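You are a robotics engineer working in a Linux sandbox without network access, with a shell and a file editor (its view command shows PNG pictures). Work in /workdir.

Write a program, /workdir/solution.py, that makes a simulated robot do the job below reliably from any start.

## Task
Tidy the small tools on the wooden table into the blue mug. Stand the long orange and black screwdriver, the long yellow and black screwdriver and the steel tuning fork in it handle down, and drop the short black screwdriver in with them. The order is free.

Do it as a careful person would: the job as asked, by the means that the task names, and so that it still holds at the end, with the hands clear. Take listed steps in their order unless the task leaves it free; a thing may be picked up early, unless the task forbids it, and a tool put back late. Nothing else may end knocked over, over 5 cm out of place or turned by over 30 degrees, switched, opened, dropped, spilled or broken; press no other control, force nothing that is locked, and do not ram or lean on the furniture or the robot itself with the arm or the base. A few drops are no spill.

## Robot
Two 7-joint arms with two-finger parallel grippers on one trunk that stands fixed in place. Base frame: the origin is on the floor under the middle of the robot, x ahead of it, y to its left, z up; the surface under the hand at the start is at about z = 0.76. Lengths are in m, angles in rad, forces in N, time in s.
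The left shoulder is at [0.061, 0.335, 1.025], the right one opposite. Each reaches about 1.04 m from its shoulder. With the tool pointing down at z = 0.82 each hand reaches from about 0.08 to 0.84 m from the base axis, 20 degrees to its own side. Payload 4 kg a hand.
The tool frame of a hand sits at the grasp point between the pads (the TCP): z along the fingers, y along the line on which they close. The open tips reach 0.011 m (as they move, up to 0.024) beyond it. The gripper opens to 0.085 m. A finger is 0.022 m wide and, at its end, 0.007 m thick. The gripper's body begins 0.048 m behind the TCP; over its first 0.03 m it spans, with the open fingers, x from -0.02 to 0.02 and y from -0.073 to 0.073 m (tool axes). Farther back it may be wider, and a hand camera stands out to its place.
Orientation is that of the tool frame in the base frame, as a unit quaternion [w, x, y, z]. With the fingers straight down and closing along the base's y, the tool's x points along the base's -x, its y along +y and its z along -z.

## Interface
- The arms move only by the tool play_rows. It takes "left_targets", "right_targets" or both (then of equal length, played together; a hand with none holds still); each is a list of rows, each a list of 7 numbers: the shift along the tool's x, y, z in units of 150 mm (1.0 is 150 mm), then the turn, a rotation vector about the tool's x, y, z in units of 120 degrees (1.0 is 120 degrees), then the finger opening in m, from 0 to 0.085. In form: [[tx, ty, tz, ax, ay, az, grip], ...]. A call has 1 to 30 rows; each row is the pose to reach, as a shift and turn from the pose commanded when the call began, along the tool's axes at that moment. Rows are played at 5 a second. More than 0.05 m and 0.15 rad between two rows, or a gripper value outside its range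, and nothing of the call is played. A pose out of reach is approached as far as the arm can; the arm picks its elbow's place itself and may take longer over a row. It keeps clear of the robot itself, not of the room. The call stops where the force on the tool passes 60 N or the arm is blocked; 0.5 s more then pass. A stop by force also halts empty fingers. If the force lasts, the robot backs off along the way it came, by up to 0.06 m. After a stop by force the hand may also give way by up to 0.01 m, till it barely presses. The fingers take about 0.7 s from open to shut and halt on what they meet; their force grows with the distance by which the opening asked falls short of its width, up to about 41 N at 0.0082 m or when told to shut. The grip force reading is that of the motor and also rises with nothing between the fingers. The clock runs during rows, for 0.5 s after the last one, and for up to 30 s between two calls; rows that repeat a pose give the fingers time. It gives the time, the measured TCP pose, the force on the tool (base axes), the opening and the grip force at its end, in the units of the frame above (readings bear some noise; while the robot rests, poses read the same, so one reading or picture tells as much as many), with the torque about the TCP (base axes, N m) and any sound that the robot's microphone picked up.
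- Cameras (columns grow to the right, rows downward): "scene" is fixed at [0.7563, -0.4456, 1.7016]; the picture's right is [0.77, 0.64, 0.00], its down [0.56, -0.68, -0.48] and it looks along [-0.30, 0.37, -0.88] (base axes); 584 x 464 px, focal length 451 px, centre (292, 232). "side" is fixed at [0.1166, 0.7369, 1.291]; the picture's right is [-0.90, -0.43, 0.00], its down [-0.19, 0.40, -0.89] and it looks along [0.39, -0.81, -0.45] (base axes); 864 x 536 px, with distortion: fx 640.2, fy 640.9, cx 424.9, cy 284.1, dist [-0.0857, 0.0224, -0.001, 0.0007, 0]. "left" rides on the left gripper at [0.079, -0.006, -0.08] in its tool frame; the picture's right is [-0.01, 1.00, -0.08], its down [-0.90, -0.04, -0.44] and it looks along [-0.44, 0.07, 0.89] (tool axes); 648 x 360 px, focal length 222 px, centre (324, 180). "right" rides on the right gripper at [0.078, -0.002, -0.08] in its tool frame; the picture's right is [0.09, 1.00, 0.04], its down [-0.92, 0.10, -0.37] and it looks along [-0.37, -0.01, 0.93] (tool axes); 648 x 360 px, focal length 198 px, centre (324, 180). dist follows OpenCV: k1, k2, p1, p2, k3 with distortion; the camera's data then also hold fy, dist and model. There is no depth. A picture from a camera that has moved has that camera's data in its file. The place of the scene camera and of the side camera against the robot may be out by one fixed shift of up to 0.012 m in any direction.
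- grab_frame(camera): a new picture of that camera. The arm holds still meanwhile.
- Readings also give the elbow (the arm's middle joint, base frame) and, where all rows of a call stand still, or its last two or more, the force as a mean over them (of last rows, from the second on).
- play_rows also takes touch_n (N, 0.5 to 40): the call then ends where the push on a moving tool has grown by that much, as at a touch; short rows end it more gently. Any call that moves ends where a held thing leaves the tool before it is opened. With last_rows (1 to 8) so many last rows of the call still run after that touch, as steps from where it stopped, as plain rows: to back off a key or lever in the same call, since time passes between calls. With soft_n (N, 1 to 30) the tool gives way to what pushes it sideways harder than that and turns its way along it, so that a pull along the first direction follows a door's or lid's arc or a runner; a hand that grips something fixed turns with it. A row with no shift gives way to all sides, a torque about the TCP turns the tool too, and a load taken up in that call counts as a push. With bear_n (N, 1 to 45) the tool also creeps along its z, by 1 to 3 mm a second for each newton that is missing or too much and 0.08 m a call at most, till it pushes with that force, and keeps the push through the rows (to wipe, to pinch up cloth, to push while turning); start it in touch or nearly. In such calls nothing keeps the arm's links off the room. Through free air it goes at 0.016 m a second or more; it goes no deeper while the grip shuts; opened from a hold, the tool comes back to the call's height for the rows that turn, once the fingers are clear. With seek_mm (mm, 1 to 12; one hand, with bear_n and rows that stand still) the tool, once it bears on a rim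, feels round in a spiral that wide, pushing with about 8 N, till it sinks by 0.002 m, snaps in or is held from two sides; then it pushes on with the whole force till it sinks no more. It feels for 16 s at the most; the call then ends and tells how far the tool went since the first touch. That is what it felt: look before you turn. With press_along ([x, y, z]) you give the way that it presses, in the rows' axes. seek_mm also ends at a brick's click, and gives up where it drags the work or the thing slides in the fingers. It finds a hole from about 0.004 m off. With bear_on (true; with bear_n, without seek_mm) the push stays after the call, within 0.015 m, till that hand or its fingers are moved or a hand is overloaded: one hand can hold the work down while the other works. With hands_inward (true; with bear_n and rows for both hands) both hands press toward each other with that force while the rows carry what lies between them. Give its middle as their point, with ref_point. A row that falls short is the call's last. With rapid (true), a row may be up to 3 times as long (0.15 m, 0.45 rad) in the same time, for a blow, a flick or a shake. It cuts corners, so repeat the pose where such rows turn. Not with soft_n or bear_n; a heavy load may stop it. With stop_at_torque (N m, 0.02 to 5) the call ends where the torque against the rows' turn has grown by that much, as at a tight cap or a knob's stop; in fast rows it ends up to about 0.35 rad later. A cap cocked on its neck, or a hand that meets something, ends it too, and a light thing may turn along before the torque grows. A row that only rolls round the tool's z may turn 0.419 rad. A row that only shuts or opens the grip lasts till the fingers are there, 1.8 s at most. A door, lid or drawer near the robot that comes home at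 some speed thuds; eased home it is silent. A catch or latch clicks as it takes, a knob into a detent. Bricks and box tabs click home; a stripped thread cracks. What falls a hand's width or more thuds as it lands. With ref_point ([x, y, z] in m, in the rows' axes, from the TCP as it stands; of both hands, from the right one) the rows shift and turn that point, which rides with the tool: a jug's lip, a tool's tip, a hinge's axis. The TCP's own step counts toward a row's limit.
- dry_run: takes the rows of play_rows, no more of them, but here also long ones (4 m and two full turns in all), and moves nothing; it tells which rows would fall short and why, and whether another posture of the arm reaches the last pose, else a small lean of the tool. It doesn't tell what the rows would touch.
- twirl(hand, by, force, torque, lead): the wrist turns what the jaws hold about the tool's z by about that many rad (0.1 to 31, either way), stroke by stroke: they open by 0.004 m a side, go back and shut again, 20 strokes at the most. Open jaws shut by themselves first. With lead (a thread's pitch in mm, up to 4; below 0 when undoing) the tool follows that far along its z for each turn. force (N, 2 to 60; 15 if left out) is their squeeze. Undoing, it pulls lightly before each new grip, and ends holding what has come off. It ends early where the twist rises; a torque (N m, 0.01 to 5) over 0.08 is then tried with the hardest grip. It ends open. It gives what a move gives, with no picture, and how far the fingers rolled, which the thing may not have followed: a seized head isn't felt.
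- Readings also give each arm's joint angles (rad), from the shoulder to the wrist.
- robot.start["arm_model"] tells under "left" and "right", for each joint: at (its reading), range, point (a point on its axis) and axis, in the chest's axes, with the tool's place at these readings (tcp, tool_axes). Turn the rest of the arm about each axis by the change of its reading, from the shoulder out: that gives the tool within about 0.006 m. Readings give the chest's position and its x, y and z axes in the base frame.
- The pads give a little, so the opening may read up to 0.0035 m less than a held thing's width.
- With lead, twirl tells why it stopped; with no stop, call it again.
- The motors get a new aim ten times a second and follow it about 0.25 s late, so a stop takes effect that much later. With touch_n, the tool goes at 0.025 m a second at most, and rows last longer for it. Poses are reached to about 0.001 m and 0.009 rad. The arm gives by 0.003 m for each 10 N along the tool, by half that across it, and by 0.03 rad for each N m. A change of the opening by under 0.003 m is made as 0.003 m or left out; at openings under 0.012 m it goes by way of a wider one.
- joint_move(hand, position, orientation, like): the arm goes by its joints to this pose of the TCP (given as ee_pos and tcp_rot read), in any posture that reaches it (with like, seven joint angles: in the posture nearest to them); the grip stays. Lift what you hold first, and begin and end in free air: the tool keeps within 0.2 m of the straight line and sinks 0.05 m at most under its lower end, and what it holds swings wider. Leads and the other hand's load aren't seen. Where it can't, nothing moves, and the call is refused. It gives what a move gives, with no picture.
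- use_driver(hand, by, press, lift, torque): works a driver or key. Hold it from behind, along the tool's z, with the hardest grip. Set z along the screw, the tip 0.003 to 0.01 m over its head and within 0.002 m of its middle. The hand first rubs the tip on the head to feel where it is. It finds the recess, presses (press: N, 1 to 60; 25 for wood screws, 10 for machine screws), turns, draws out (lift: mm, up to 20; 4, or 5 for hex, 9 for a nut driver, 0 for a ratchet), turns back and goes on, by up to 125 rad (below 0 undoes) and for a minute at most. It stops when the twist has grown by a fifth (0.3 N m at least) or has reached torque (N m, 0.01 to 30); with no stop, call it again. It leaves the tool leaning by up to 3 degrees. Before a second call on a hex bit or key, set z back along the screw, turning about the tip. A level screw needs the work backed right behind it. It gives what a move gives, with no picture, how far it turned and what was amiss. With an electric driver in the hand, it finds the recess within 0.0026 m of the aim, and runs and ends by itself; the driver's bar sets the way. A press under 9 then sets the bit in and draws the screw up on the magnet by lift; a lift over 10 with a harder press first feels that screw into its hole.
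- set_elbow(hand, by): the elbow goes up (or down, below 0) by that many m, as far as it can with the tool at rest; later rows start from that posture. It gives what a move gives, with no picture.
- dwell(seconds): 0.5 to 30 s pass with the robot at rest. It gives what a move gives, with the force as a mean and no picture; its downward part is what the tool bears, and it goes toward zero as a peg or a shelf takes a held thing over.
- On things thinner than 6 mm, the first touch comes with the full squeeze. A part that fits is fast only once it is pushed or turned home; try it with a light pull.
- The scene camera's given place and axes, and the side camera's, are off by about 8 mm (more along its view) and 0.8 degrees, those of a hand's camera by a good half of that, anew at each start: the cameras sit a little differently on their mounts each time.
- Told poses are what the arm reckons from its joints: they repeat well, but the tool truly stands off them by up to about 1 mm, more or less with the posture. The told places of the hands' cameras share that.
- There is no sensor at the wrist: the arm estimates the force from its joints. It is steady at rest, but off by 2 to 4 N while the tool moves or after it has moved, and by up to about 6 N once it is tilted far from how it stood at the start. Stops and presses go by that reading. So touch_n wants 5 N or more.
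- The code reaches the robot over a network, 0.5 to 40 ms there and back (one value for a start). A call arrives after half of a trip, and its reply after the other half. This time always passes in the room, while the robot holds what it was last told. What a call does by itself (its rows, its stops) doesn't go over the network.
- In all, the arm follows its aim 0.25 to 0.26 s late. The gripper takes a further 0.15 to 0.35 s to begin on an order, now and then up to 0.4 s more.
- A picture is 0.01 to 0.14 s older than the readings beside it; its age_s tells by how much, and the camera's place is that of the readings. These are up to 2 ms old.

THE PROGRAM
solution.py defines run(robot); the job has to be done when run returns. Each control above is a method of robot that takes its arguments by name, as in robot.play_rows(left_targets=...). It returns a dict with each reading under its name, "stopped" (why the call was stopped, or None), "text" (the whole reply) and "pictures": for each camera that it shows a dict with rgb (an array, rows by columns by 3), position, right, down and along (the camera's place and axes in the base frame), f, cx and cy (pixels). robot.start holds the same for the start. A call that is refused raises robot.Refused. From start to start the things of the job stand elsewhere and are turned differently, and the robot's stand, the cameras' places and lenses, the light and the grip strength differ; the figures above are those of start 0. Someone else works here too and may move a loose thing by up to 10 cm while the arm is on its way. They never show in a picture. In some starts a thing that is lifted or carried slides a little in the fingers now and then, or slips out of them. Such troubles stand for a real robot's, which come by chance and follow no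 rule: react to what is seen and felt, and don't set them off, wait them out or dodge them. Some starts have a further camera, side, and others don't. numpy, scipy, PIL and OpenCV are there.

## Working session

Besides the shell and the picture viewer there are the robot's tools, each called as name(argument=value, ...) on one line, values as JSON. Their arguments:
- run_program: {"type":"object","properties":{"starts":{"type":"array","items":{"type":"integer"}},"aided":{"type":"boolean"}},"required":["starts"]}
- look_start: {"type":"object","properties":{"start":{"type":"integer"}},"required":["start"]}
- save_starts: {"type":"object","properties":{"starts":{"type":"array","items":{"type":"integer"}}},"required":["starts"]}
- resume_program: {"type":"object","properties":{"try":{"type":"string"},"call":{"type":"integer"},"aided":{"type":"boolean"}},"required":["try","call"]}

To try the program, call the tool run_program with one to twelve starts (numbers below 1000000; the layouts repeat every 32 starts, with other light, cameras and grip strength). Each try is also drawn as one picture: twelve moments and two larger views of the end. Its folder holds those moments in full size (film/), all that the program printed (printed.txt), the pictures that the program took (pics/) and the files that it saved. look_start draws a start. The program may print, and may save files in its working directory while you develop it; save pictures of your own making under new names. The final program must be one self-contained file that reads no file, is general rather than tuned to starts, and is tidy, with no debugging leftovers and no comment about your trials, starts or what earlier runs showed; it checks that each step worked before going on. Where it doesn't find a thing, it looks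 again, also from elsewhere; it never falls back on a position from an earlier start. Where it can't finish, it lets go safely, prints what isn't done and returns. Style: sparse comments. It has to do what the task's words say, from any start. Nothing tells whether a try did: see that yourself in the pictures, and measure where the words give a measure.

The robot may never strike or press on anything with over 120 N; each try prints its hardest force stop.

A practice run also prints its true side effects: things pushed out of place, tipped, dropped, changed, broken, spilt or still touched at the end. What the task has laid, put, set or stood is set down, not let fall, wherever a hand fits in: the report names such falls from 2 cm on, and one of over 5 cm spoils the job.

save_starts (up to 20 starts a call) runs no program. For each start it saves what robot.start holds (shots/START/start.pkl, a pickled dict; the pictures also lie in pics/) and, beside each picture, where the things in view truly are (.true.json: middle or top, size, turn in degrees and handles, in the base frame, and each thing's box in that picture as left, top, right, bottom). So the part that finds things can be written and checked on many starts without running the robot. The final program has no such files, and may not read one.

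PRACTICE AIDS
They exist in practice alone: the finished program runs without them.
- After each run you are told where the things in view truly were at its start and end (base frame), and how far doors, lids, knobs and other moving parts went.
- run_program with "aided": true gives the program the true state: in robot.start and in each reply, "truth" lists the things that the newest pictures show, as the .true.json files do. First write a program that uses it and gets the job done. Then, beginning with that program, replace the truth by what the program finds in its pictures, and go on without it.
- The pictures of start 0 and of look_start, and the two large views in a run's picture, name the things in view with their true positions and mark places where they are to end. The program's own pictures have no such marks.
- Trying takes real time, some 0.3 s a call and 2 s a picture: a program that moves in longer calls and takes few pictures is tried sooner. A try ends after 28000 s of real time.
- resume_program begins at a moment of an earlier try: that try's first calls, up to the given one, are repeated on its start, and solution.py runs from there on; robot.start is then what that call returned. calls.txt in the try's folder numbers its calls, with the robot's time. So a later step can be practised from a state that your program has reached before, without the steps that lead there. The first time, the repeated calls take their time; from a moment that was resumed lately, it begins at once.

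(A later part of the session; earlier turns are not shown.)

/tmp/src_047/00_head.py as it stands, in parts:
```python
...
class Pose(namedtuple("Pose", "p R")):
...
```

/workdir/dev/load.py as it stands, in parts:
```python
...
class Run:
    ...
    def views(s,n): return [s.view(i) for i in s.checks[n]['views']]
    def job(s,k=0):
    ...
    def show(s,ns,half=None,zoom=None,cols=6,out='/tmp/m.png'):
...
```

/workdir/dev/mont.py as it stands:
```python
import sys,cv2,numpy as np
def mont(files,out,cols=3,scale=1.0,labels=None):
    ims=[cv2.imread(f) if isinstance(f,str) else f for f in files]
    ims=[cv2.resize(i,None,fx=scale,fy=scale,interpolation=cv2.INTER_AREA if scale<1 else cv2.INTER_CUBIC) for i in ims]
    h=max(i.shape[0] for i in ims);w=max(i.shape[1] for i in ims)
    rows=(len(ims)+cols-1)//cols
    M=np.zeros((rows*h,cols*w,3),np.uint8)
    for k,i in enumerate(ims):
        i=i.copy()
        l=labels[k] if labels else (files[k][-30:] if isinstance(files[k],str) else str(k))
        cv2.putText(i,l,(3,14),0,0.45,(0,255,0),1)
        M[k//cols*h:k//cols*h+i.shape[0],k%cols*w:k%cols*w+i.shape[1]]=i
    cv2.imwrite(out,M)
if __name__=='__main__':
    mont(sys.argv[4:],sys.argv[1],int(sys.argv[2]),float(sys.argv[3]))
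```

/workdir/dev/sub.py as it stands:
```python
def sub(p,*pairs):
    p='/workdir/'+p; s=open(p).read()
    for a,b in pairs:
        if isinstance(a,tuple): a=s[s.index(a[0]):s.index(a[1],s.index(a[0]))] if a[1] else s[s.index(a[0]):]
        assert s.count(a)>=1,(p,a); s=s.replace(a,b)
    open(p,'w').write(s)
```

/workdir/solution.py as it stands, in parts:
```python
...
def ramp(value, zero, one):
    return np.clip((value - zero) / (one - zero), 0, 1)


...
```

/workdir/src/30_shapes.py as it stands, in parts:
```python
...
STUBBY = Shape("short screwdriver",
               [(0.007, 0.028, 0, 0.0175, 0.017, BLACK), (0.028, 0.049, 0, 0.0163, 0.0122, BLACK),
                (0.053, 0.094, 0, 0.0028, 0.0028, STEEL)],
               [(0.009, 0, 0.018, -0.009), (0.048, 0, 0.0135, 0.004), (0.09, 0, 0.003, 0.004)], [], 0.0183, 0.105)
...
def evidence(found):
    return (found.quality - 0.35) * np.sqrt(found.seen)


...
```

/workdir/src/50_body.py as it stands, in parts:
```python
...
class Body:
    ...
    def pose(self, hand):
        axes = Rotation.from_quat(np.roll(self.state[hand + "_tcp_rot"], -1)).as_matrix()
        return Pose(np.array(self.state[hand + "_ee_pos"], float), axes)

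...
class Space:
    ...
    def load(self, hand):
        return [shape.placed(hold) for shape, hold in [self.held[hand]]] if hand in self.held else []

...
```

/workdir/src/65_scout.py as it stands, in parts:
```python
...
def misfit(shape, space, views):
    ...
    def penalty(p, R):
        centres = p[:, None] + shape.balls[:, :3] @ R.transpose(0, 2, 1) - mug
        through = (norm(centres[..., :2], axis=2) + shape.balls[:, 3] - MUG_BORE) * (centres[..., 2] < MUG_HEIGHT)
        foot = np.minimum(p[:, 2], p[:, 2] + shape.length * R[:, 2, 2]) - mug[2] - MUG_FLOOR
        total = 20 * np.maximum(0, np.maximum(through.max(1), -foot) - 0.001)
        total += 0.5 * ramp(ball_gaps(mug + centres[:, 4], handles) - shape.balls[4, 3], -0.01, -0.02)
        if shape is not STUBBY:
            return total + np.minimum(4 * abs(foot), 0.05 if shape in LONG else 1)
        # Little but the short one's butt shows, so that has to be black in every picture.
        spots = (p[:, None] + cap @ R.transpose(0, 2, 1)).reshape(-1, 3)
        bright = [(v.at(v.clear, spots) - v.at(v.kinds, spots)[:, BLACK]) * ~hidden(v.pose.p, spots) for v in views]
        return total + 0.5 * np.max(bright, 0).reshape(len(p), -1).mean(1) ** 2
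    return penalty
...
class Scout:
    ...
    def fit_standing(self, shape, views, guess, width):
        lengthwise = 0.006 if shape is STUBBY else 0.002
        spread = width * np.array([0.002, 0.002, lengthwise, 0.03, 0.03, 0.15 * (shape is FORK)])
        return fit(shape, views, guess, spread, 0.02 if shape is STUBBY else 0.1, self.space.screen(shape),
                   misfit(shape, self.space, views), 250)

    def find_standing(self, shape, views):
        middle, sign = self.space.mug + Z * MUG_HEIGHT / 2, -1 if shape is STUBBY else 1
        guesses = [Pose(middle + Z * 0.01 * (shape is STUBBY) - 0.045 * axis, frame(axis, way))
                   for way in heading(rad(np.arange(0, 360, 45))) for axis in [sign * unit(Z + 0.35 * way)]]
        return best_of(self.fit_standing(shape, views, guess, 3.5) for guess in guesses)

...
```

```bash
cd /workdir && cat > /tmp/t408.py <<'E'
exec(open('dev/load.py').read()); r=Run('054_start408'); j=r.job(len(r.states)-1)
sp=j.space; c=r.checks[55]; V=r.views(55); print(c.keys())
sp.held={}
g=Pose(*c['guess']); sp.standing[STUBBY]=g
for w in 1,3.5:
    f=j.scout.fit_standing(STUBBY,V,g,w); print(w,f.quality,f.seen,evidence(f),f.pose.p-sp.mug)
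f=j.scout.find_standing(STUBBY,V); print(f.quality,f.seen,evidence(f),f.pose.p-sp.mug)
r.show([55,60],cols=3)
E
python3 /tmp/t408.py; cat src/30_shapes.py | sed -n 95,201p
```

```text
dict_keys(['n', 'tag', 'shape', 'guess', 'found', 'mug', 'truth', 'views', 'standing', 'hands'])
1 0.5477563750009043 0.25232795 0.09933748747657965 [-0.01  -0.016  0.102]
3.5 0.2488124991988237 1.6236529 -0.1289357876108601 [-0.005 -0.012  0.176]
0.5935721910318541 1.3460431 0.28259024924754306 [0.011 0.007 0.171]
    return hidden


def likeness(shape, views, pose, shifts, spins, fine, hidden):
    """How well the pictures show the shape at each small move from the pose, and how much of it they see."""
    total, seen = np.zeros(len(shifts)), 0.0
    for view in views:
        points, normals, spots = shape.outline(pose.inverse()(view.pose.p))
        local, n = np.vstack([points, spots]), len(points)
        weight = view.at(view.clear, pose(local)) / len(local)
        weight *= min(1.0, view.f[0] / norm(view.pose.p - shape.middle(pose)) / 1000) ** 2
        if shape is FORK:
            # Seen end on, its outline shrinks onto any one edge.
            weight *= ramp(norm(np.cross(pose.z, unit(view.pose.p - shape.middle(pose)))), 0.1, 0.5)
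        if hidden:
            weight *= ~hidden(view.pose.p, pose(local))
        if not weight.any():
            continue
        angle = 2 * bearing(view.project(pose(points + 1e-3 * normals)) - view.project(pose(points)))
        uv = view.project(pose(local @ spins.transpose(0, 2, 1) + shifts[:, None]))
        total += 2 * dot(sample(view.edges[fine], uv[:, :n]), heading(angle)[:, :2]) @ weight[:n]
        total += sample(view.kinds, uv[:, n:])[:, np.arange(len(spots)), shape.kinds] @ weight[n:]
        seen += weight.sum()
    return total / (seen + 1e-6), seen


def fit(shape, views, guess, spread, pivot=None, hidden=None, penalty=None, crowd=150):
    """The pose near the guess that the pictures show; spread: three shifts and three turns in its own axes."""
    pivot = Z * (shape.length / 2 if pivot is None else pivot)

    def moves(x):
        spins = rot(x[:, 3:] * spread[3:])
        return x[:, :3] * spread[:3] + pivot - spins @ pivot, spins

    best, root = np.zeros((1, 6)), np.eye(6)
    for turn in range(13):
        x = np.vstack([best, best.mean(0) + RNG.normal(size=(crowd * (3 if turn < 2 else 1), 6)) @ root.T])
        shifts, spins = moves(x)
        pose = guess @ Pose(shifts[0], spins[0])
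        quality, seen = likeness(shape, views, pose, (shifts - shifts[0]) @ spins[0], spins[0].T @ spins,
                                 turn > 3, hidden)
        if penalty:
            quality -= penalty(guess(shifts), guess.R @ spins)
        order = np.argsort(0.003 * dot(x, x) - quality)[:crowd // 7]
        best = x[order]
        root = np.linalg.cholesky(0.25 * root @ root.T + 0.9 * np.cov(best.T))
    return Fit(guess @ Pose(shifts[order[0]], spins[order[0]]), quality[order[0]], seen)


def evidence(found):
    return (found.quality - 0.35) * np.sqrt(found.seen)


def best_of(fits):
    return max(filter(None, fits), key=evidence, default=None)


def fit_lying(shape, views, guess, hidden):
    spread = [0.0004, 0.005, 0.005, 0.012 / shape.length, 0.003, 0]
    first = fit(shape, views, guess, spread, None, hidden)
    # A tool's shadow looks much like the tool, so try to both sides as well.
    tip = first.pose(Z * shape.length)
    sides = [first.pose.turned(Z * sign * 0.02 / shape.length, tip) for sign in (1, -1)]
    return best_of([first] + [fit(shape, views, side, spread, None, hidden) for side in sides if first.quality < 0.7])


def fit_propped(shape, views, flat, hidden):
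    """The better of a flat fit and those in which one end of the tool rests on something."""
    def sunk(p, R):
        heights = p[:, 2:] + R[:, 2] @ shape.balls[:, :3].T
        return 20 * np.maximum(0, shape.placed(flat.pose)[:, 2] - heights).max(1)

    spread = [0.003, 0.006, 0.005, 0.015 / shape.length, 0.012 / shape.length, 0]
    guesses = (flat.pose.turned(sign * 0.02 / shape.length * flat.pose.R[:, 1], flat.pose(Z * end))
               for sign, end in ((1, 0), (-1, shape.length)))
    propped = best_of(fit(shape, views, guess, spread, None, hidden, sunk, 300) for guess in guesses)
    return propped if propped.quality > flat.quality + 0.12 else flat


def fit_mug(views, place, hidden=None):
    return fit(MUG, views, STILL.shifted(place), [0.004, 0.004, 0.0004, 0, 0, 0], None, hidden)


def consensus(views, points, mug=None):
    """The mean rating of the points over the pictures that see them, and the weight of those."""
    ratings, seen = [], []
    for part in batches(points):
        total, weights = 0, 1e-3
        for view in views:
            offset, uv = view.pose.p - part, view.project(part)
            weight = np.minimum(1, (view.f[0] / 1000) ** 2 * abs(offset[:, 2]) / norm(offset, axis=1) ** 3)
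            if mug is not None:
                weight *= ~behind_mug(view.pose.p, part, mug)
            total += weight[:, None] * sample(view.kinds, uv)
            weights += weight * sample(view.clear, uv)
        ratings.append(np.float32(total / weights[:, None]))
        seen.append(weights)
    return np.vstack(ratings).reshape(*points.shape[:-1], -1), np.hstack(seen).reshape(points.shape[:-1])


def peaks(scores, places, count, apart):
    """The indices of the best few scores at distinct places."""
    scores = scores.copy()
    while count and scores.size and scores.max() > 0:
        best, count = scores.argmax(), count - 1
        yield best
        scores[(norm(places - places[best], axis=1) < apart) | (scores < 0.35 * scores[best])] = 0
```

View /tmp/m.png

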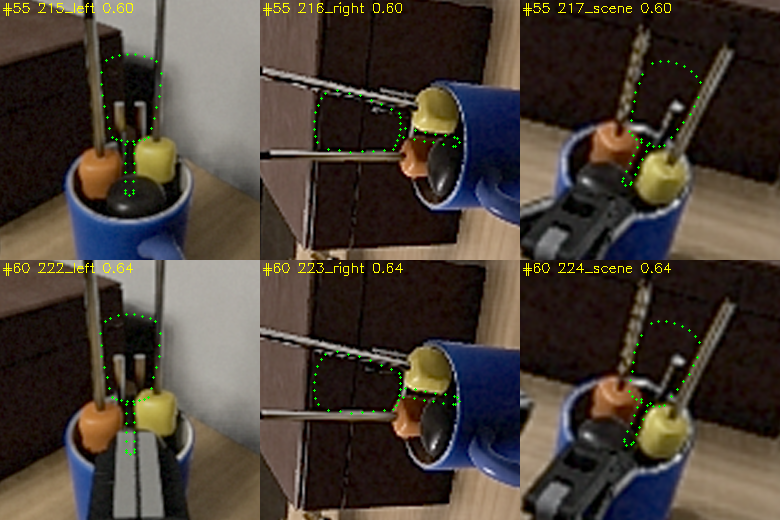

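```bash
cd /workdir && cat > /tmp/e.py <<'E'
exec(open('dev/sub.py').read())
sub('src/65_scout.py',
("        return total + 0.5 * np.max(bright, 0).reshape(len(p), -1).mean(1) ** 2",
 "        return total + 0.5 * ramp(foot, 0.04, 0.055) + 0.5 * np.max(bright, 0).reshape(len(p), -1).mean(1) ** 2"))
E
python3 /tmp/e.py; python3 /tmp/t408.py; python3 dev/build.py final; python3 dev/lint.py; awk 'length>120' solution.py; grep -nE "note\(|check\(|dump\(|report\(|DEV|truth" solution.py; wc -l solution.py; cp solution.py dev/solution_055.py
```

```text
dict_keys(['n', 'tag', 'shape', 'guess', 'found', 'mug', 'truth', 'views', 'standing', 'hands'])
1 0.5477563750009043 0.25232795 0.09933748747657965 [-0.01  -0.016  0.102]
3.5 0.5071484638835393 0.2528088 0.07901439559078123 [-0.008 -0.019  0.103]
0.8122480688438143 0.082765296 0.13298396036908947 [0.023 0.002 0.098]
1925 lines
undefined []
unused ['_', '__call__', '__init__', 'run', '__matmul__']
unused attrs set()
1925 solution.py
```

run_program(starts=[411,459,460,461,462,463,464,465,466,467,468,469])

```text
start 411: the program ran to its end; ended at 373 s after 195 calls; force stops 0; side effects: none; picture: runs/055_start411/film.png
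truly, at the start (base frame, m): cross screwdriver middle [0.408, 0.026, 0.769], turned 86.0 degrees; mug middle [0.569, -0.045, 0.801], turned -158.0 degrees; flat screwdriver middle [0.707, -0.023, 0.769], turned 96.0 degrees; tuning fork middle [0.459, -0.045, 0.757], turned -94.0 degrees; stubby screwdriver middle [0.292, -0.062, 0.77], turned 14.0 degrees; kitchen scale middle [0.412, -0.243, 0.763], turned -93.0 degrees; kitchen scale tare button middle [0.323, -0.294, 0.773], slid to -0.0 (shut 0.0, open 0.002)
truly, at the end (base frame, m): cross screwdriver middle [0.576, -0.019, 0.862], turned 169.0 degrees; mug middle [0.569, -0.043, 0.801], turned -157.0 degrees; flat screwdriver middle [0.606, -0.042, 0.868], turned 32.0 degrees; tuning fork middle [0.607, -0.021, 0.822], turned 29.0 degrees; stubby screwdriver middle [0.566, -0.049, 0.814], turned 177.0 degrees; trumpet middle [0.469, 0.549, 0.812], turned -115.0 degrees; kitchen scale tare button middle [0.323, -0.294, 0.773], slid to -0.0 (shut 0.0, open 0.002); kitchen scale middle [0.412, -0.243, 0.763], turned -93.0 degrees
truly, parts that move: kitchen scale tare button slides from 0 (shut) to 2 (open) mm: -0 at the start, -0 to -0 on the way, -0 at the end; trumpet third valve slides from 0 (shut) to 15 (open) mm: -0 at the start, -0 to -0 on the way, -0 at the end; trumpet second valve slides from 0 (shut) to 15 (open) mm: -0 at the start, -0 to -0 on the way, -0 at the end; trumpet first valve slides from 0 (shut) to 15 (open) mm: -0 at the start, -0 to -0 on the way, -0 at the end; trumpet case lid turns from 0 (shut) to 92 (open) degrees: -0 at the start, -0 to -0 on the way, -0 at the end

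start 459: the program ran to its end; ended at 415 s after 241 calls; force stops 0; side effects: none; picture: runs/055_start459/film.png
truly, at the start (base frame, m): cross screwdriver middle [0.744, 0.162, 0.781], turned -117.0 degrees; mug middle [0.594, 0.167, 0.813], turned 145.0 degrees; flat screwdriver middle [0.728, -0.103, 0.781], turned 6.0 degrees; tuning fork middle [0.533, -0.026, 0.768], turned -122.0 degrees; stubby screwdriver middle [0.335, -0.096, 0.782], turned 169.0 degrees; kitchen scale tare button middle [0.468, -0.35, 0.784], slid to -0.0 (shut 0.0, open 0.002); kitchen scale middle [0.553, -0.294, 0.774], turned -89.0 degrees; trumpet middle [0.435, 0.574, 0.823], turned -95.0 degrees
truly, at the end (base frame, m): cross screwdriver middle [0.605, 0.169, 0.874], turned -46.0 degrees; mug middle [0.594, 0.167, 0.813], turned 146.0 degrees; flat screwdriver middle [0.631, 0.156, 0.879], turned 44.0 degrees; tuning fork middle [0.628, 0.176, 0.833], turned 44.0 degrees; stubby screwdriver middle [0.594, 0.137, 0.821], turned -131.0 degrees; trumpet middle [0.435, 0.574, 0.823], turned -95.0 degrees; kitchen scale tare button middle [0.468, -0.35, 0.784], slid to -0.0 (shut 0.0, open 0.002)
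truly, parts that move: kitchen scale tare button slides from 0 (shut) to 2 (open) mm: -0 at the start, -0 to -0 on the way, -0 at the end; trumpet third valve slides from 0 (shut) to 15 (open) mm: -0 at the start, -0 to -0 on the way, -0 at the end; trumpet second valve slides from 0 (shut) to 15 (open) mm: -0 at the start, -0 to -0 on the way, -0 at the end; trumpet first valve slides from 0 (shut) to 15 (open) mm: -0 at the start, -0 to -0 on the way, -0 at the end; trumpet case lid turns from 0 (shut) to 92 (open) degrees: -0 at the start, -0 to -0 on the way, -0 at the end

start 460: the program ran to its end; ended at 328 s after 193 calls; force stops 0; side effects: none; picture: runs/055_start460/film.png
truly, at the start (base frame, m): cross screwdriver middle [0.386, 0.183, 0.778], turned 89.0 degrees; mug middle [0.601, -0.069, 0.81], turned -122.0 degrees; flat screwdriver middle [0.804, -0.059, 0.778], turned -178.0 degrees; tuning fork middle [0.46, -0.05, 0.766], turned -152.0 degrees; stubby screwdriver middle [0.443, -0.138, 0.779], turned -18.0 degrees; trumpet middle [0.503, 0.347, 0.821], turned -97.0 degrees; kitchen scale middle [0.486, -0.365, 0.772], turned -88.0 degrees; trumpet third valve middle [0.558, 0.335, 0.786], slid to -0.0 (shut 0.0, open 0.015); kitchen scale tare button middle [0.402, -0.422, 0.782], slid to -0.0 (shut 0.0, open 0.002); trumpet second valve middle [0.56, 0.36, 0.786], slid to -0.0 (shut 0.0, open 0.015); trumpet first valve middle [0.563, 0.385, 0.785], slid to -0.0 (shut 0.0, open 0.015)
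truly, at the end (base frame, m): cross screwdriver middle [0.589, -0.051, 0.871], turned -118.0 degrees; mug middle [0.598, -0.068, 0.81], turned -122.0 degrees; flat screwdriver middle [0.623, -0.038, 0.877], turned 94.0 degrees; tuning fork middle [0.606, -0.026, 0.83], turned 89.0 degrees; stubby screwdriver middle [0.609, -0.077, 0.818], turned -92.0 degrees; kitchen scale tare button middle [0.402, -0.422, 0.782], slid to -0.0 (shut 0.0, open 0.002); trumpet middle [0.503, 0.347, 0.821], turned -97.0 degrees; kitchen scale middle [0.486, -0.365, 0.772], turned -88.0 degrees
truly, parts that move: trumpet third valve slides from 0 (shut) to 15 (open) mm: -0 at the start, -0 to -0 on the way, -0 at the end; kitchen scale tare button slides from 0 (shut) to 2 (open) mm: -0 at the start, -0 to -0 on the way, -0 at the end; trumpet second valve slides from 0 (shut) to 15 (open) mm: -0 at the start, -0 to -0 on the way, -0 at the end; trumpet first valve slides from 0 (shut) to 15 (open) mm: -0 at the start, -0 to -0 on the way, -0 at the end; trumpet case lid turns from 0 (shut) to 92 (open) degrees: -0 at the start, -0 to -0 on the way, -0 at the end

start 461: the program ran to its end; ended at 376 s after 189 calls; force stops 0; side effects: none; picture: runs/055_start461/film.png
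truly, at the start (base frame, m): cross screwdriver middle [0.503, 0.18, 0.779], turned -172.0 degrees; mug middle [0.644, 0.054, 0.811], turned 34.0 degrees; flat screwdriver middle [0.886, -0.206, 0.779], turned -89.0 degrees; tuning fork middle [0.449, -0.145, 0.766], turned -122.0 degrees; stubby screwdriver middle [0.728, -0.114, 0.78], turned -45.0 degrees; trumpet middle [0.385, 0.513, 0.821], turned -62.0 degrees; kitchen scale tare button middle [0.585, -0.375, 0.782], slid to -0.0 (shut 0.0, open 0.002)
truly, at the end (base frame, m): cross screwdriver middle [0.631, 0.065, 0.872], turned 138.0 degrees; mug middle [0.644, 0.055, 0.811], turned 33.0 degrees; flat screwdriver middle [0.646, 0.031, 0.877], turned 10.0 degrees; tuning fork middle [0.655, 0.045, 0.831], turned 3.0 degrees; stubby screwdriver middle [0.605, 0.046, 0.818], turned 156.0 degrees; trumpet middle [0.385, 0.513, 0.821], turned -62.0 degrees; trumpet third valve middle [0.436, 0.535, 0.787], slid to -0.0 (shut 0.0, open 0.015)
truly, parts that move: kitchen scale tare button slides from 0 (shut) to 2 (open) mm: -0 at the start, -0 to -0 on the way, -0 at the end; trumpet third valve slides from 0 (shut) to 15 (open) mm: -0 at the start, -0 to -0 on the way, -0 at the end; trumpet second valve slides from 0 (shut) to 15 (open) mm: -0 at the start, -0 to -0 on the way, -0 at the end; trumpet first valve slides from 0 (shut) to 15 (open) mm: -0 at the start, -0 to -0 on the way, -0 at the end; trumpet case lid turns from 0 (shut) to 92 (open) degrees: -0 at the start, -0 to -0 on the way, -0 at the end

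start 462: the program ran to its end; ended at 519 s after 305 calls; force stops 0; side effects: none; picture: runs/055_start462/film.png
truly, at the start (base frame, m): cross screwdriver middle [0.285, 0.276, 0.782], turned 101.0 degrees; mug middle [0.725, 0.315, 0.814], turned 69.0 degrees; flat screwdriver middle [0.723, -0.083, 0.782], turned 12.0 degrees; tuning fork middle [0.547, 0.126, 0.77], turned 25.0 degrees; stubby screwdriver middle [0.285, -0.071, 0.783], turned 70.0 degrees; kitchen scale middle [0.447, -0.096, 0.776], turned -85.0 degrees; kitchen scale tare button middle [0.366, -0.159, 0.786], slid to -0.0 (shut 0.0, open 0.002); trumpet middle [0.365, 0.586, 0.825], turned -77.0 degrees; trumpet third valve middle [0.42, 0.594, 0.79], slid to -0.0 (shut 0.0, open 0.015); trumpet second valve middle [0.414, 0.618, 0.79], slid to -0.0 (shut 0.0, open 0.015)
truly, at the end (base frame, m): cross screwdriver middle [0.711, 0.315, 0.875], turned 171.0 degrees; mug middle [0.724, 0.314, 0.814], turned 70.0 degrees; flat screwdriver middle [0.738, 0.288, 0.881], turned 23.0 degrees; tuning fork middle [0.741, 0.311, 0.834], turned 32.0 degrees; stubby screwdriver middle [0.697, 0.284, 0.832], turned -148.0 degrees; trumpet middle [0.365, 0.586, 0.825], turned -77.0 degrees; kitchen scale tare button middle [0.366, -0.159, 0.786], slid to -0.0 (shut 0.0, open 0.002); trumpet third valve middle [0.42, 0.594, 0.79], slid to -0.0 (shut 0.0, open 0.015)
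truly, parts that move: kitchen scale tare button slides from 0 (shut) to 2 (open) mm: -0 at the start, -0 to -0 on the way, -0 at the end; trumpet third valve slides from 0 (shut) to 15 (open) mm: -0 at the start, -0 to -0 on the way, -0 at the end; trumpet second valve slides from 0 (shut) to 15 (open) mm: -0 at the start, -0 to -0 on the way, -0 at the end; trumpet case lid turns from 0 (shut) to 92 (open) degrees: -0 at the start, -0 to -0 on the way, -0 at the end

start 463: the program ran to its end; ended at 400 s after 208 calls; force stops 0; side effects: none; picture: runs/055_start463/film.png
truly, at the start (base frame, m): cross screwdriver middle [0.59, 0.194, 0.773], turned 122.0 degrees; mug middle [0.702, -0.054, 0.805], turned -54.0 degrees; flat screwdriver middle [0.732, -0.219, 0.773], turned 178.0 degrees; tuning fork middle [0.4, 0.112, 0.76], turned 180.0 degrees; stubby screwdriver middle [0.462, -0.022, 0.774], turned -67.0 degrees; kitchen scale middle [0.489, -0.323, 0.766], turned -90.0 degrees; kitchen scale tare button middle [0.403, -0.378, 0.776], slid to -0.0 (shut 0.0, open 0.002); trumpet middle [0.399, 0.539, 0.815], turned -107.0 degrees
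truly, at the end (base frame, m): cross screwdriver middle [0.694, -0.019, 0.866], turned 176.0 degrees; mug middle [0.702, -0.051, 0.805], turned -57.0 degrees; flat screwdriver middle [0.706, -0.053, 0.871], turned -4.0 degrees; tuning fork middle [0.719, -0.036, 0.825], turned -1.0 degrees; stubby screwdriver middle [0.668, -0.039, 0.821], turned 174.0 degrees; trumpet middle [0.399, 0.539, 0.815], turned -107.0 degrees; kitchen scale tare button middle [0.403, -0.378, 0.776], slid to -0.0 (shut 0.0, open 0.002); trumpet third valve middle [0.451, 0.519, 0.781], slid to -0.0 (shut 0.0, open 0.015); kitchen scale middle [0.489, -0.323, 0.766], turned -90.0 degrees; trumpet second valve middle [0.458, 0.542, 0.78], slid to -0.0 (shut 0.0, open 0.015)
truly, parts that move: kitchen scale tare button slides from 0 (shut) to 2 (open) mm: -0 at the start, -0 to -0 on the way, -0 at the end; trumpet third valve slides from 0 (shut) to 15 (open) mm: -0 at the start, -0 to -0 on the way, -0 at the end; trumpet second valve slides from 0 (shut) to 15 (open) mm: -0 at the start, -0 to -0 on the way, -0 at the end; trumpet first valve slides from 0 (shut) to 15 (open) mm: -0 at the start, -0 to -0 on the way, -0 at the end; trumpet case lid turns from 0 (shut) to 92 (open) degrees: -0 at the start, -0 to -0 on the way, -0 at the end

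start 464: the program ran to its end; ended at 409 s after 232 calls; force stops 0; side effects: none; picture: runs/055_start464/film.png
truly, at the start (base frame, m): cross screwdriver middle [0.717, -0.263, 0.765], turned -12.0 degrees; mug middle [0.656, 0.075, 0.797], turned 66.0 degrees; flat screwdriver middle [0.484, 0.266, 0.765], turned 2.0 degrees; tuning fork middle [0.479, 0.085, 0.753], turned 56.0 degrees; stubby screwdriver middle [0.294, 0.064, 0.766], turned -78.0 degrees; trumpet middle [0.427, 0.582, 0.808], turned -123.0 degrees; kitchen scale middle [0.442, -0.256, 0.759], turned -80.0 degrees; trumpet third valve middle [0.471, 0.548, 0.773], slid to -0.0 (shut 0.0, open 0.015); kitchen scale tare button middle [0.367, -0.326, 0.769], slid to -0.0 (shut 0.0, open 0.002); trumpet second valve middle [0.485, 0.569, 0.773], slid to -0.0 (shut 0.0, open 0.015); trumpet first valve middle [0.498, 0.591, 0.773], slid to -0.0 (shut 0.0, open 0.015)
truly, at the end (base frame, m): cross screwdriver middle [0.645, 0.079, 0.858], turned 152.0 degrees; mug middle [0.655, 0.076, 0.797], turned 65.0 degrees; flat screwdriver middle [0.667, 0.048, 0.863], turned 11.0 degrees; tuning fork middle [0.673, 0.067, 0.818], turned 13.0 degrees; stubby screwdriver middle [0.624, 0.056, 0.811], turned 149.0 degrees; trumpet middle [0.427, 0.582, 0.808], turned -123.0 degrees; kitchen scale tare button middle [0.367, -0.326, 0.769], slid to -0.0 (shut 0.0, open 0.002); kitchen scale middle [0.442, -0.256, 0.759], turned -80.0 degrees
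truly, parts that move: trumpet third valve slides from 0 (shut) to 15 (open) mm: -0 at the start, -0 to -0 on the way, -0 at the end; kitchen scale tare button slides from 0 (shut) to 2 (open) mm: -0 at the start, -0 to -0 on the way, -0 at the end; trumpet second valve slides from 0 (shut) to 15 (open) mm: -0 at the start, -0 to -0 on the way, -0 at the end; trumpet first valve slides from 0 (shut) to 15 (open) mm: -0 at the start, -0 to -0 on the way, -0 at the end; trumpet case lid turns from 0 (shut) to 92 (open) degrees: -0 at the start, -0 to -0 on the way, -0 at the end

start 465: the program ran to its end; ended at 378 s after 187 calls; force stops 0; side effects: none; picture: runs/055_start465/film.png
truly, at the start (base frame, m): cross screwdriver middle [0.365, 0.171, 0.766], turned -180.0 degrees; mug middle [0.608, 0.048, 0.798], turned -89.0 degrees; flat screwdriver middle [0.658, -0.18, 0.766], turned 65.0 degrees; tuning fork middle [0.282, 0.105, 0.754], turned -4.0 degrees; stubby screwdriver middle [0.346, -0.014, 0.767], turned -27.0 degrees; trumpet middle [0.403, 0.496, 0.809], turned -104.0 degrees; trumpet third valve middle [0.455, 0.479, 0.774], slid to -0.0 (shut 0.0, open 0.015); trumpet case lid middle [0.69, 0.498, 0.889], turned to -0.0 degrees (shut 0.0, open 92.0); trumpet second valve middle [0.461, 0.503, 0.774], slid to -0.0 (shut 0.0, open 0.015); trumpet first valve middle [0.467, 0.527, 0.774], slid to -0.0 (shut 0.0, open 0.015); kitchen scale middle [0.385, -0.226, 0.76], turned -92.0 degrees; kitchen scale tare button middle [0.298, -0.279, 0.77], slid to -0.0 (shut 0.0, open 0.002); trumpet case middle [0.673, 0.499, 0.803], turned -92.0 degrees
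truly, at the end (base frame, m): cross screwdriver middle [0.61, 0.086, 0.859], turned 148.0 degrees; mug middle [0.608, 0.049, 0.798], turned -89.0 degrees; flat screwdriver middle [0.622, 0.052, 0.865], turned 0.0 degrees; tuning fork middle [0.634, 0.068, 0.819], turned -3.0 degrees; stubby screwdriver middle [0.583, 0.066, 0.806], turned -170.0 degrees; trumpet middle [0.403, 0.496, 0.809], turned -104.0 degrees; kitchen scale tare button middle [0.298, -0.279, 0.77], slid to -0.0 (shut 0.0, open 0.002); kitchen scale middle [0.385, -0.226, 0.76], turned -92.0 degrees; trumpet second valve middle [0.461, 0.503, 0.774], slid to -0.0 (shut 0.0, open 0.015); trumpet first valve middle [0.467, 0.527, 0.774], slid to -0.0 (shut 0.0, open 0.015)
truly, parts that move: trumpet third valve slides from 0 (shut) to 15 (open) mm: -0 at the start, -0 to -0 on the way, -0 at the end; trumpet case lid turns from 0 (shut) to 92 (open) degrees: -0 at the start, -0 to -0 on the way, -0 at the end; trumpet second valve slides from 0 (shut) to 15 (open) mm: -0 at the start, -0 to -0 on the way, -0 at the end; trumpet first valve slides from 0 (shut) to 15 (open) mm: -0 at the start, -0 to -0 on the way, -0 at the end; kitchen scale tare button slides from 0 (shut) to 2 (open) mm: -0 at the start, -0 to -0 on the way, -0 at the end

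start 466: the program ran to its end; ended at 433 s after 224 calls; force stops 0; side effects: none; picture: runs/055_start466/film.png
truly, at the start (base frame, m): cross screwdriver middle [0.586, 0.232, 0.773], turned -23.0 degrees; mug middle [0.746, 0.118, 0.805], turned 14.0 degrees; flat screwdriver middle [0.822, -0.213, 0.773], turned -51.0 degrees; tuning fork middle [0.448, -0.039, 0.76], turned -140.0 degrees; stubby screwdriver middle [0.618, -0.129, 0.774], turned -74.0 degrees; kitchen scale middle [0.544, -0.319, 0.766], turned -88.0 degrees; kitchen scale tare button middle [0.46, -0.378, 0.776], slid to -0.0 (shut 0.0, open 0.002); trumpet middle [0.485, 0.587, 0.815], turned -75.0 degrees
truly, at the end (base frame, m): cross screwdriver middle [0.728, 0.131, 0.866], turned 164.0 degrees; mug middle [0.746, 0.118, 0.805], turned 14.0 degrees; flat screwdriver middle [0.747, 0.101, 0.87], turned 13.0 degrees; tuning fork middle [0.754, 0.121, 0.825], turned 14.0 degrees; stubby screwdriver middle [0.703, 0.111, 0.813], turned 161.0 degrees; kitchen scale tare button middle [0.46, -0.378, 0.776], slid to -0.0 (shut 0.0, open 0.002); trumpet middle [0.485, 0.587, 0.815], turned -75.0 degrees
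truly, parts that move: kitchen scale tare button slides from 0 (shut) to 2 (open) mm: -0 at the start, -0 to -0 on the way, -0 at the end; trumpet third valve slides from 0 (shut) to 15 (open) mm: -0 at the start, -0 to -0 on the way, -0 at the end; trumpet second valve slides from 0 (shut) to 15 (open) mm: -0 at the start, -0 to -0 on the way, -0 at the end; trumpet case lid turns from 0 (shut) to 92 (open) degrees: -0 at the start, -0 to -0 on the way, -0 at the end; trumpet first valve slides from 0 (shut) to 15 (open) mm: -0 at the start, -0 to -0 on the way, -0 at the end

start 467: the program ran to its end; ended at 402 s after 206 calls; force stops 0; side effects: none; picture: runs/055_start467/film.png
truly, at the start (base frame, m): cross screwdriver middle [0.618, 0.271, 0.77], turned -106.0 degrees; mug middle [0.76, 0.064, 0.803], turned 174.0 degrees; flat screwdriver middle [0.831, -0.271, 0.771], turned 118.0 degrees; tuning fork middle [0.45, 0.3, 0.758], turned 93.0 degrees; stubby screwdriver middle [0.439, 0.12, 0.772], turned 122.0 degrees; kitchen scale tare button middle [0.487, -0.224, 0.774], slid to -0.0 (shut 0.0, open 0.002); kitchen scale middle [0.578, -0.178, 0.764], turned -96.0 degrees
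truly, at the end (base frame, m): cross screwdriver middle [0.774, 0.084, 0.864], turned 153.0 degrees; mug middle [0.756, 0.066, 0.803], turned 178.0 degrees; flat screwdriver middle [0.784, 0.044, 0.868], turned -23.0 degrees; tuning fork middle [0.796, 0.074, 0.821], turned 107.0 degrees; stubby screwdriver middle [0.75, 0.073, 0.824], turned 120.0 degrees; kitchen scale tare button middle [0.487, -0.224, 0.774], slid to -0.0 (shut 0.0, open 0.002)
truly, parts that move: kitchen scale tare button slides from 0 (shut) to 2 (open) mm: -0 at the start, -0 to -0 on the way, -0 at the end; trumpet second valve slides from 0 (shut) to 15 (open) mm: -0 at the start, -0 to -0 on the way, -0 at the end; trumpet first valve slides from 0 (shut) to 15 (open) mm: -0 at the start, -0 to -0 on the way, -0 at the end

start 468: the program ran to its end; ended at 472 s after 257 calls; force stops 0; side effects: none; picture: runs/055_start468/film.png
truly, at the start (base frame, m): cross screwdriver middle [0.603, 0.134, 0.776], turned -11.0 degrees; mug middle [0.758, 0.011, 0.808], turned 72.0 degrees; flat screwdriver middle [0.812, -0.128, 0.776], turned 26.0 degrees; tuning fork middle [0.599, 0.036, 0.763], turned 13.0 degrees; stubby screwdriver middle [0.34, -0.045, 0.777], turned 34.0 degrees; trumpet middle [0.468, 0.456, 0.818], turned -93.0 degrees; kitchen scale middle [0.507, -0.286, 0.769], turned -88.0 degrees; kitchen scale tare button middle [0.423, -0.345, 0.779], slid to -0.0 (shut 0.0, open 0.002); trumpet third valve middle [0.523, 0.449, 0.784], slid to -0.0 (shut 0.0, open 0.015); trumpet second valve middle [0.524, 0.474, 0.783], slid to -0.0 (shut 0.0, open 0.015); trumpet first valve middle [0.525, 0.499, 0.783], slid to -0.0 (shut 0.0, open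 0.015)
truly, at the end (base frame, m): cross screwdriver middle [0.762, 0.012, 0.869], turned 161.0 degrees; mug middle [0.759, 0.014, 0.808], turned 72.0 degrees; flat screwdriver middle [0.762, -0.024, 0.873], turned -25.0 degrees; tuning fork middle [0.78, -0.01, 0.828], turned -26.0 degrees; stubby screwdriver middle [0.73, 0.005, 0.829], turned 134.0 degrees; trumpet middle [0.468, 0.456, 0.818], turned -93.0 degrees; kitchen scale tare button middle [0.423, -0.345, 0.779], slid to -0.0 (shut 0.0, open 0.002); kitchen scale middle [0.507, -0.286, 0.769], turned -88.0 degrees
truly, parts that move: kitchen scale tare button slides from 0 (shut) to 2 (open) mm: -0 at the start, -0 to -0 on the way, -0 at the end; trumpet third valve slides from 0 (shut) to 15 (open) mm: -0 at the start, -0 to -0 on the way, -0 at the end; trumpet second valve slides from 0 (shut) to 15 (open) mm: -0 at the start, -0 to -0 on the way, -0 at the end; trumpet first valve slides from 0 (shut) to 15 (open) mm: -0 at the start, -0 to -0 on the way, -0 at the end; trumpet case lid turns from 0 (shut) to 92 (open) degrees: -0 at the start, -0 to -0 on the way, -0 at the end

start 469: the program ran to its end; ended at 478 s after 267 calls; force stops 0; side effects: none; picture: runs/055_start469/film.png
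truly, at the start (base frame, m): cross screwdriver middle [0.57, 0.282, 0.775], turned -173.0 degrees; mug middle [0.791, 0.164, 0.808], turned 117.0 degrees; flat screwdriver middle [0.826, -0.084, 0.776], turned 18.0 degrees; tuning fork middle [0.441, 0.006, 0.763], turned 75.0 degrees; stubby screwdriver middle [0.352, -0.24, 0.777], turned 172.0 degrees; trumpet middle [0.483, 0.579, 0.818], turned -74.0 degrees
truly, at the end (base frame, m): cross screwdriver middle [0.812, 0.175, 0.868], turned 47.0 degrees; mug middle [0.794, 0.166, 0.808], turned 125.0 degrees; flat screwdriver middle [0.821, 0.14, 0.874], turned 14.0 degrees; tuning fork middle [0.831, 0.159, 0.828], turned -25.0 degrees; stubby screwdriver middle [0.784, 0.14, 0.814], turned -107.0 degrees; trumpet middle [0.483, 0.579, 0.818], turned -74.0 degrees; kitchen scale tare button middle [0.516, -0.339, 0.779], slid to -0.0 (shut 0.0, open 0.002)
truly, parts that move: kitchen scale tare button slides from 0 (shut) to 2 (open) mm: -0 at the start, -0 to -0 on the way, -0 at the end; trumpet third valve slides from 0 (shut) to 15 (open) mm: -0 at the start, -0 to -0 on the way, -0 at the end; trumpet second valve slides from 0 (shut) to 15 (open) mm: -0 at the start, -0 to -0 on the way, -0 at the end; trumpet case lid turns from 0 (shut) to 92 (open) degrees: -0 at the start, -0 to -0 on the way, -0 at the end; trumpet first valve slides from 0 (shut) to 15 (open) mm: -0 at the start, -0 to -0 on the way, -0 at the end
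```

```bash
cd /workdir && for d in runs/055_*; do echo $d $(cat $d/printed.txt | head -5); done; cat dev/mugfilm.py | head -30; ls runs/055_start467/film runs/055_start467/pics | tail -30
```

```text
runs/055_start411
runs/055_start459
runs/055_start460
runs/055_start461
runs/055_start462
runs/055_start463
runs/055_start464
runs/055_start465
runs/055_start466
runs/055_start467
runs/055_start468
runs/055_start469
import cv2,sys,json,glob,numpy as np
d=sys.argv[1]; c=np.array(eval(sys.argv[2]),float); lo,hi=map(int,sys.argv[3:5]); ims=[]; S=int(sys.argv[5]) if sys.argv[5:] else 170
F=sorted(glob.glob(f'/workdir/runs/{d}/pics/*.json')); N=[f.split('/')[-1][:-5] for f in F]
for k,(f,n) in enumerate(zip(F,N)):
    i=int(n[:3]); cam=n[4:]
    trio=(cam=='left' and f'{i+1:03d}_right' in N and f'{i+2:03d}_scene' in N) or (cam=='right' and f'{i-1:03d}_left' in N and f'{i+1:03d}_scene' in N)
    if not trio or not lo<=i<=hi: continue
    m=json.load(open(f)); m=m.get('camera',m) if isinstance(m.get('camera'),dict) else m
    q=np.array([m['right'],m['down'],m['along']])@(c-m['position'])
    if q[2]<.03 or np.linalg.norm(q)>.45: continue
    u=q[:2]/q[2]*m['f']+[m['cx'],m['cy']]; h=.085*m['f']/q[2]; z=S/2/h
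    im=cv2.imread(f[:-4]+'png'); im=(255*(im/255.)**.65).astype(np.uint8)
    im=cv2.warpAffine(im,np.array([[z,0,-(u[0]-h)*z],[0,z,-(u[1]-h)*z]]),(S,S),flags=cv2.INTER_CUBIC)
    cv2.putText(im,n[:5],(2,12),0,.45,(0,255,255)); ims.append(im)
C=1400//S//2*2
while len(ims)%C: ims.append(ims[0]*0)
cv2.imwrite('/tmp/m.png',np.vstack([np.hstack(ims[i:i+C]) for i in range(0,len(ims),C)])); print(len(ims))
186_scene.json
186_scene.png
189_left.json
189_left.png
192_left.json
192_left.png
205_left.json
205_left.png
206_right.json
206_right.png
207_scene.json
207_scene.png
209_left.json
209_left.png
210_right.json
210_right.png
211_scene.json
211_scene.png
218_left.json
218_left.png
219_right.json
219_right.png
220_scene.json
220_scene.png
225_left.json
225_left.png
226_right.json
226_right.png
227_scene.json
227_scene.png
```

```bash
cd /workdir && cat > dev/ends.py <<'E'
import cv2,sys,json,glob,numpy as np
run=sys.argv[1]; mugs=eval(sys.argv[2]); S=210; ims=[]
for d,c in zip(sorted(glob.glob(f'/workdir/runs/{run}_start*'),key=lambda s:int(s.split('start')[-1])),mugs):
    c=np.array(c)+[0,0,.05]
    for cam in 'left','right':
        f=sorted(glob.glob(f'{d}/pics/*_{cam}.json'))[-1]
        m=json.load(open(f)); m=m.get('camera',m) if isinstance(m.get('camera'),dict) else m
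        q=np.array([m['right'],m['down'],m['along']])@(c-m['position'])
        u=q[:2]/q[2]*m['f']+[m['cx'],m['cy']]; h=.105*m['f']/q[2]; z=S/2/h
        im=cv2.imread(f[:-4]+'png'); im=(255*(im/255.)**.65).astype(np.uint8)
        im=cv2.warpAffine(im,np.array([[z,0,-(u[0]-h)*z],[0,z,-(u[1]-h)*z]]),(S,S),flags=cv2.INTER_CUBIC)
        cv2.putText(im,d.split('start')[-1]+' '+cam,(2,12),0,.45,(0,255,255)); ims.append(im)
C=6
while len(ims)%C: ims.append(ims[0]*0)
cv2.imwrite('/tmp/m.png',np.vstack([np.hstack(ims[i:i+C]) for i in range(0,len(ims),C)]))
E
python3 dev/ends.py 055 "[(.585,-.036,.801),(.609,.157,.813),(.607,-.053,.81),(.629,.045,.811),(.718,.297,.814),(.692,-.036,.805),(.647,.06,.797),(.608,.067,.798),(.729,.114,.805),(.774,.065,.803),(.753,-.003,.808),(.804,.151,.808)]"
```

```text
(no output)
```

View /tmp/m.png

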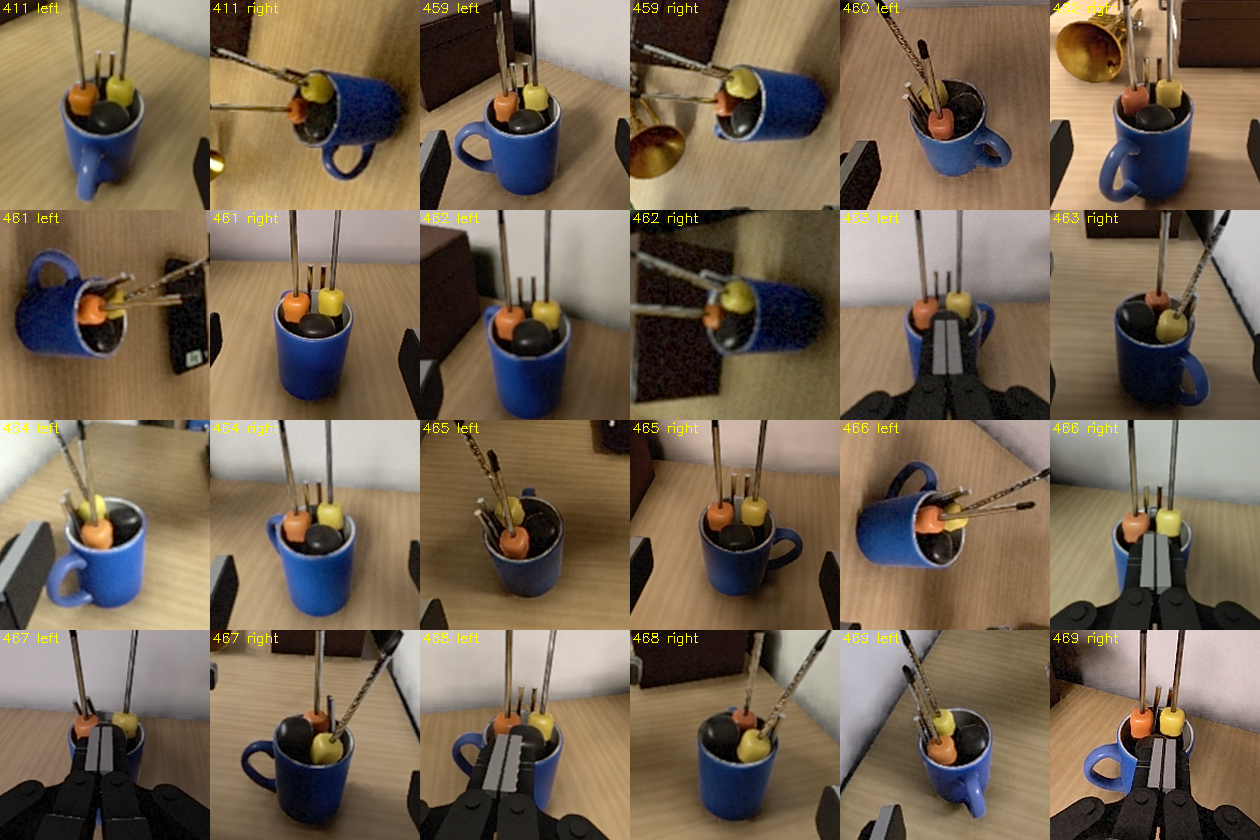

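run_program(starts=[470,471,472,473,474,475,476,477,478,479,512,513])

```text
start 470: the simulator could not run this start; take another

start 471: the simulator could not run this start; take another

start 472: the simulator could not run this start; take another

start 473: the simulator could not run this start; take another

start 474: the simulator could not run this start; take another

start 475: the simulator could not run this start; take another

start 476: the simulator could not run this start; take another

start 477: the simulator could not run this start; take another

start 478: the simulator could not run this start; take another

start 479: the simulator could not run this start; take another

start 512: the simulator could not run this start; take another

start 513: the simulator could not run this start; take another
```

```bash
cd /workdir; df -h /workdir /tmp; du -sh runs shots; free -m; ls runs | tail -14; cmp solution.py dev/solution_055.py && echo same; ps aux --sort=-rss | head -5 | cut -c1-160
```

```text
Filesystem      Size  Used Avail Use% Mounted on
/dev/vda        252G   13G   69G  16% /
/dev/vda        252G   13G   69G  16% /
12G	runs
134M	shots
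               total        used        free      shared  buff/cache   available
Mem:            3984         377        3410          13         464        3607
Swap:              0           0           0
055_start468
055_start469
056_start470
056_start471
056_start472
056_start473
056_start474
056_start475
056_start476
056_start477
056_start478
056_start479
056_start512
056_start513
same
USER       PID %CPU %MEM    VSZ   RSS TTY      STAT START   TIME COMMAND
root         1  0.3  0.3  67492 14588 ?        S<Ll Jan04   6:15 /process_api --firecracker-init --addr 0.0.0.0:2024 --max-ws-buffer-size 32768 --block-local-co
agent    20910  0.0  0.1   7112  4228 ?        R    20:53   0:00 ps aux --sort=-rss
agent      449  0.0  0.0   6000  3468 ?        Ss   Jan04   0:00 bash /dev/fd/3
```

```bash
cd /workdir && ls -la runs/056_start470 runs/056_start513
```

```text
runs/056_start470:
total 128
drwxr-xr-x   4 agent agent  4096 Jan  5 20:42 .
drwxr-xr-x 220 agent agent 12288 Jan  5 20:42 ..
drwxr-xr-x   2 agent agent 12288 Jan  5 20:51 .link
drwxr-xr-x   2 agent agent  4096 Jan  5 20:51 pics
-rw-r--r--   1 agent agent     0 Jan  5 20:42 printed.txt
-rw-r--r--   1 agent agent 97627 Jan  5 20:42 solution.py

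runs/056_start513:
total 128
drwxr-xr-x   4 agent agent  4096 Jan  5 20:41 .
drwxr-xr-x 220 agent agent 12288 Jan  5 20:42 ..
drwxr-xr-x   2 agent agent 12288 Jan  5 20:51 .link
drwxr-xr-x   2 agent agent  4096 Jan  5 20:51 pics
-rw-r--r--   1 agent agent     0 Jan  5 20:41 printed.txt
-rw-r--r--   1 agent agent 97627 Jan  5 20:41 solution.py
```

run_program(starts=[534,535])

```text
start 534: the program ran to its end; ended at 386 s after 216 calls; force stops 0; side effects: none; picture: runs/057_start534/film.png
truly, at the start (base frame, m): cross screwdriver middle [0.644, 0.043, 0.785], turned 6.0 degrees; mug middle [0.771, 0.161, 0.817], turned 119.0 degrees; flat screwdriver middle [0.872, -0.162, 0.785], turned 98.0 degrees; tuning fork middle [0.463, 0.143, 0.773], turned -7.0 degrees; stubby screwdriver middle [0.417, -0.035, 0.786], turned -127.0 degrees; kitchen scale tare button middle [0.492, -0.369, 0.789], slid to -0.0 (shut 0.0, open 0.002); kitchen scale middle [0.577, -0.313, 0.779], turned -89.0 degrees
truly, at the end (base frame, m): cross screwdriver middle [0.778, 0.164, 0.878], turned -174.0 degrees; mug middle [0.771, 0.163, 0.817], turned 119.0 degrees; flat screwdriver middle [0.797, 0.135, 0.884], turned 14.0 degrees; tuning fork middle [0.805, 0.156, 0.838], turned 17.0 degrees; stubby screwdriver middle [0.755, 0.142, 0.826], turned 168.0 degrees; trumpet middle [0.513, 0.499, 0.828], turned -81.0 degrees; kitchen scale tare button middle [0.492, -0.369, 0.789], slid to -0.0 (shut 0.0, open 0.002)
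truly, parts that move: kitchen scale tare button slides from 0 (shut) to 2 (open) mm: -0 at the start, -0 to -0 on the way, -0 at the end; trumpet third valve slides from 0 (shut) to 15 (open) mm: -0 at the start, -0 to -0 on the way, -0 at the end; trumpet second valve slides from 0 (shut) to 15 (open) mm: -0 at the start, -0 to -0 on the way, -0 at the end; trumpet first valve slides from 0 (shut) to 15 (open) mm: -0 at the start, -0 to -0 on the way, -0 at the end; trumpet case lid turns from 0 (shut) to 92 (open) degrees: -0 at the start, -0 to -0 on the way, -0 at the end

start 535: the program ran to its end; ended at 485 s after 281 calls; force stops 0; side effects: none; picture: runs/057_start535/film.png
truly, at the start (base frame, m): cross screwdriver middle [0.45, 0.162, 0.767], turned -130.0 degrees; mug middle [0.564, -0.015, 0.799], turned 84.0 degrees; flat screwdriver middle [0.801, -0.175, 0.767], turned -6.0 degrees; tuning fork middle [0.593, 0.236, 0.754], turned -53.0 degrees; stubby screwdriver middle [0.391, -0.193, 0.768], turned 66.0 degrees; kitchen scale tare button middle [0.554, -0.353, 0.77], slid to -0.0 (shut 0.0, open 0.002); trumpet middle [0.525, 0.562, 0.809], turned -104.0 degrees; kitchen scale middle [0.642, -0.302, 0.76], turned -92.0 degrees
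truly, at the end (base frame, m): cross screwdriver middle [0.563, -0.012, 0.86], turned -176.0 degrees; mug middle [0.564, -0.011, 0.799], turned 81.0 degrees; flat screwdriver middle [0.579, -0.043, 0.864], turned 7.0 degrees; tuning fork middle [0.588, -0.022, 0.819], turned 13.0 degrees; stubby screwdriver middle [0.539, -0.028, 0.813], turned 131.0 degrees; trumpet middle [0.525, 0.562, 0.809], turned -104.0 degrees
truly, parts that move: kitchen scale tare button slides from 0 (shut) to 2 (open) mm: -0 at the start, -0 to -0 on the way, -0 at the end; trumpet third valve slides from 0 (shut) to 15 (open) mm: -0 at the start, -0 to -0 on the way, -0 at the end; trumpet second valve slides from 0 (shut) to 15 (open) mm: -0 at the start, -0 to -0 on the way, -0 at the end; trumpet first valve slides from 0 (shut) to 15 (open) mm: -0 at the start, -0 to -0 on the way, -0 at the end; trumpet case lid turns from 0 (shut) to 92 (open) degrees: -0 at the start, -0 to -0 on the way, -0 at the end
```

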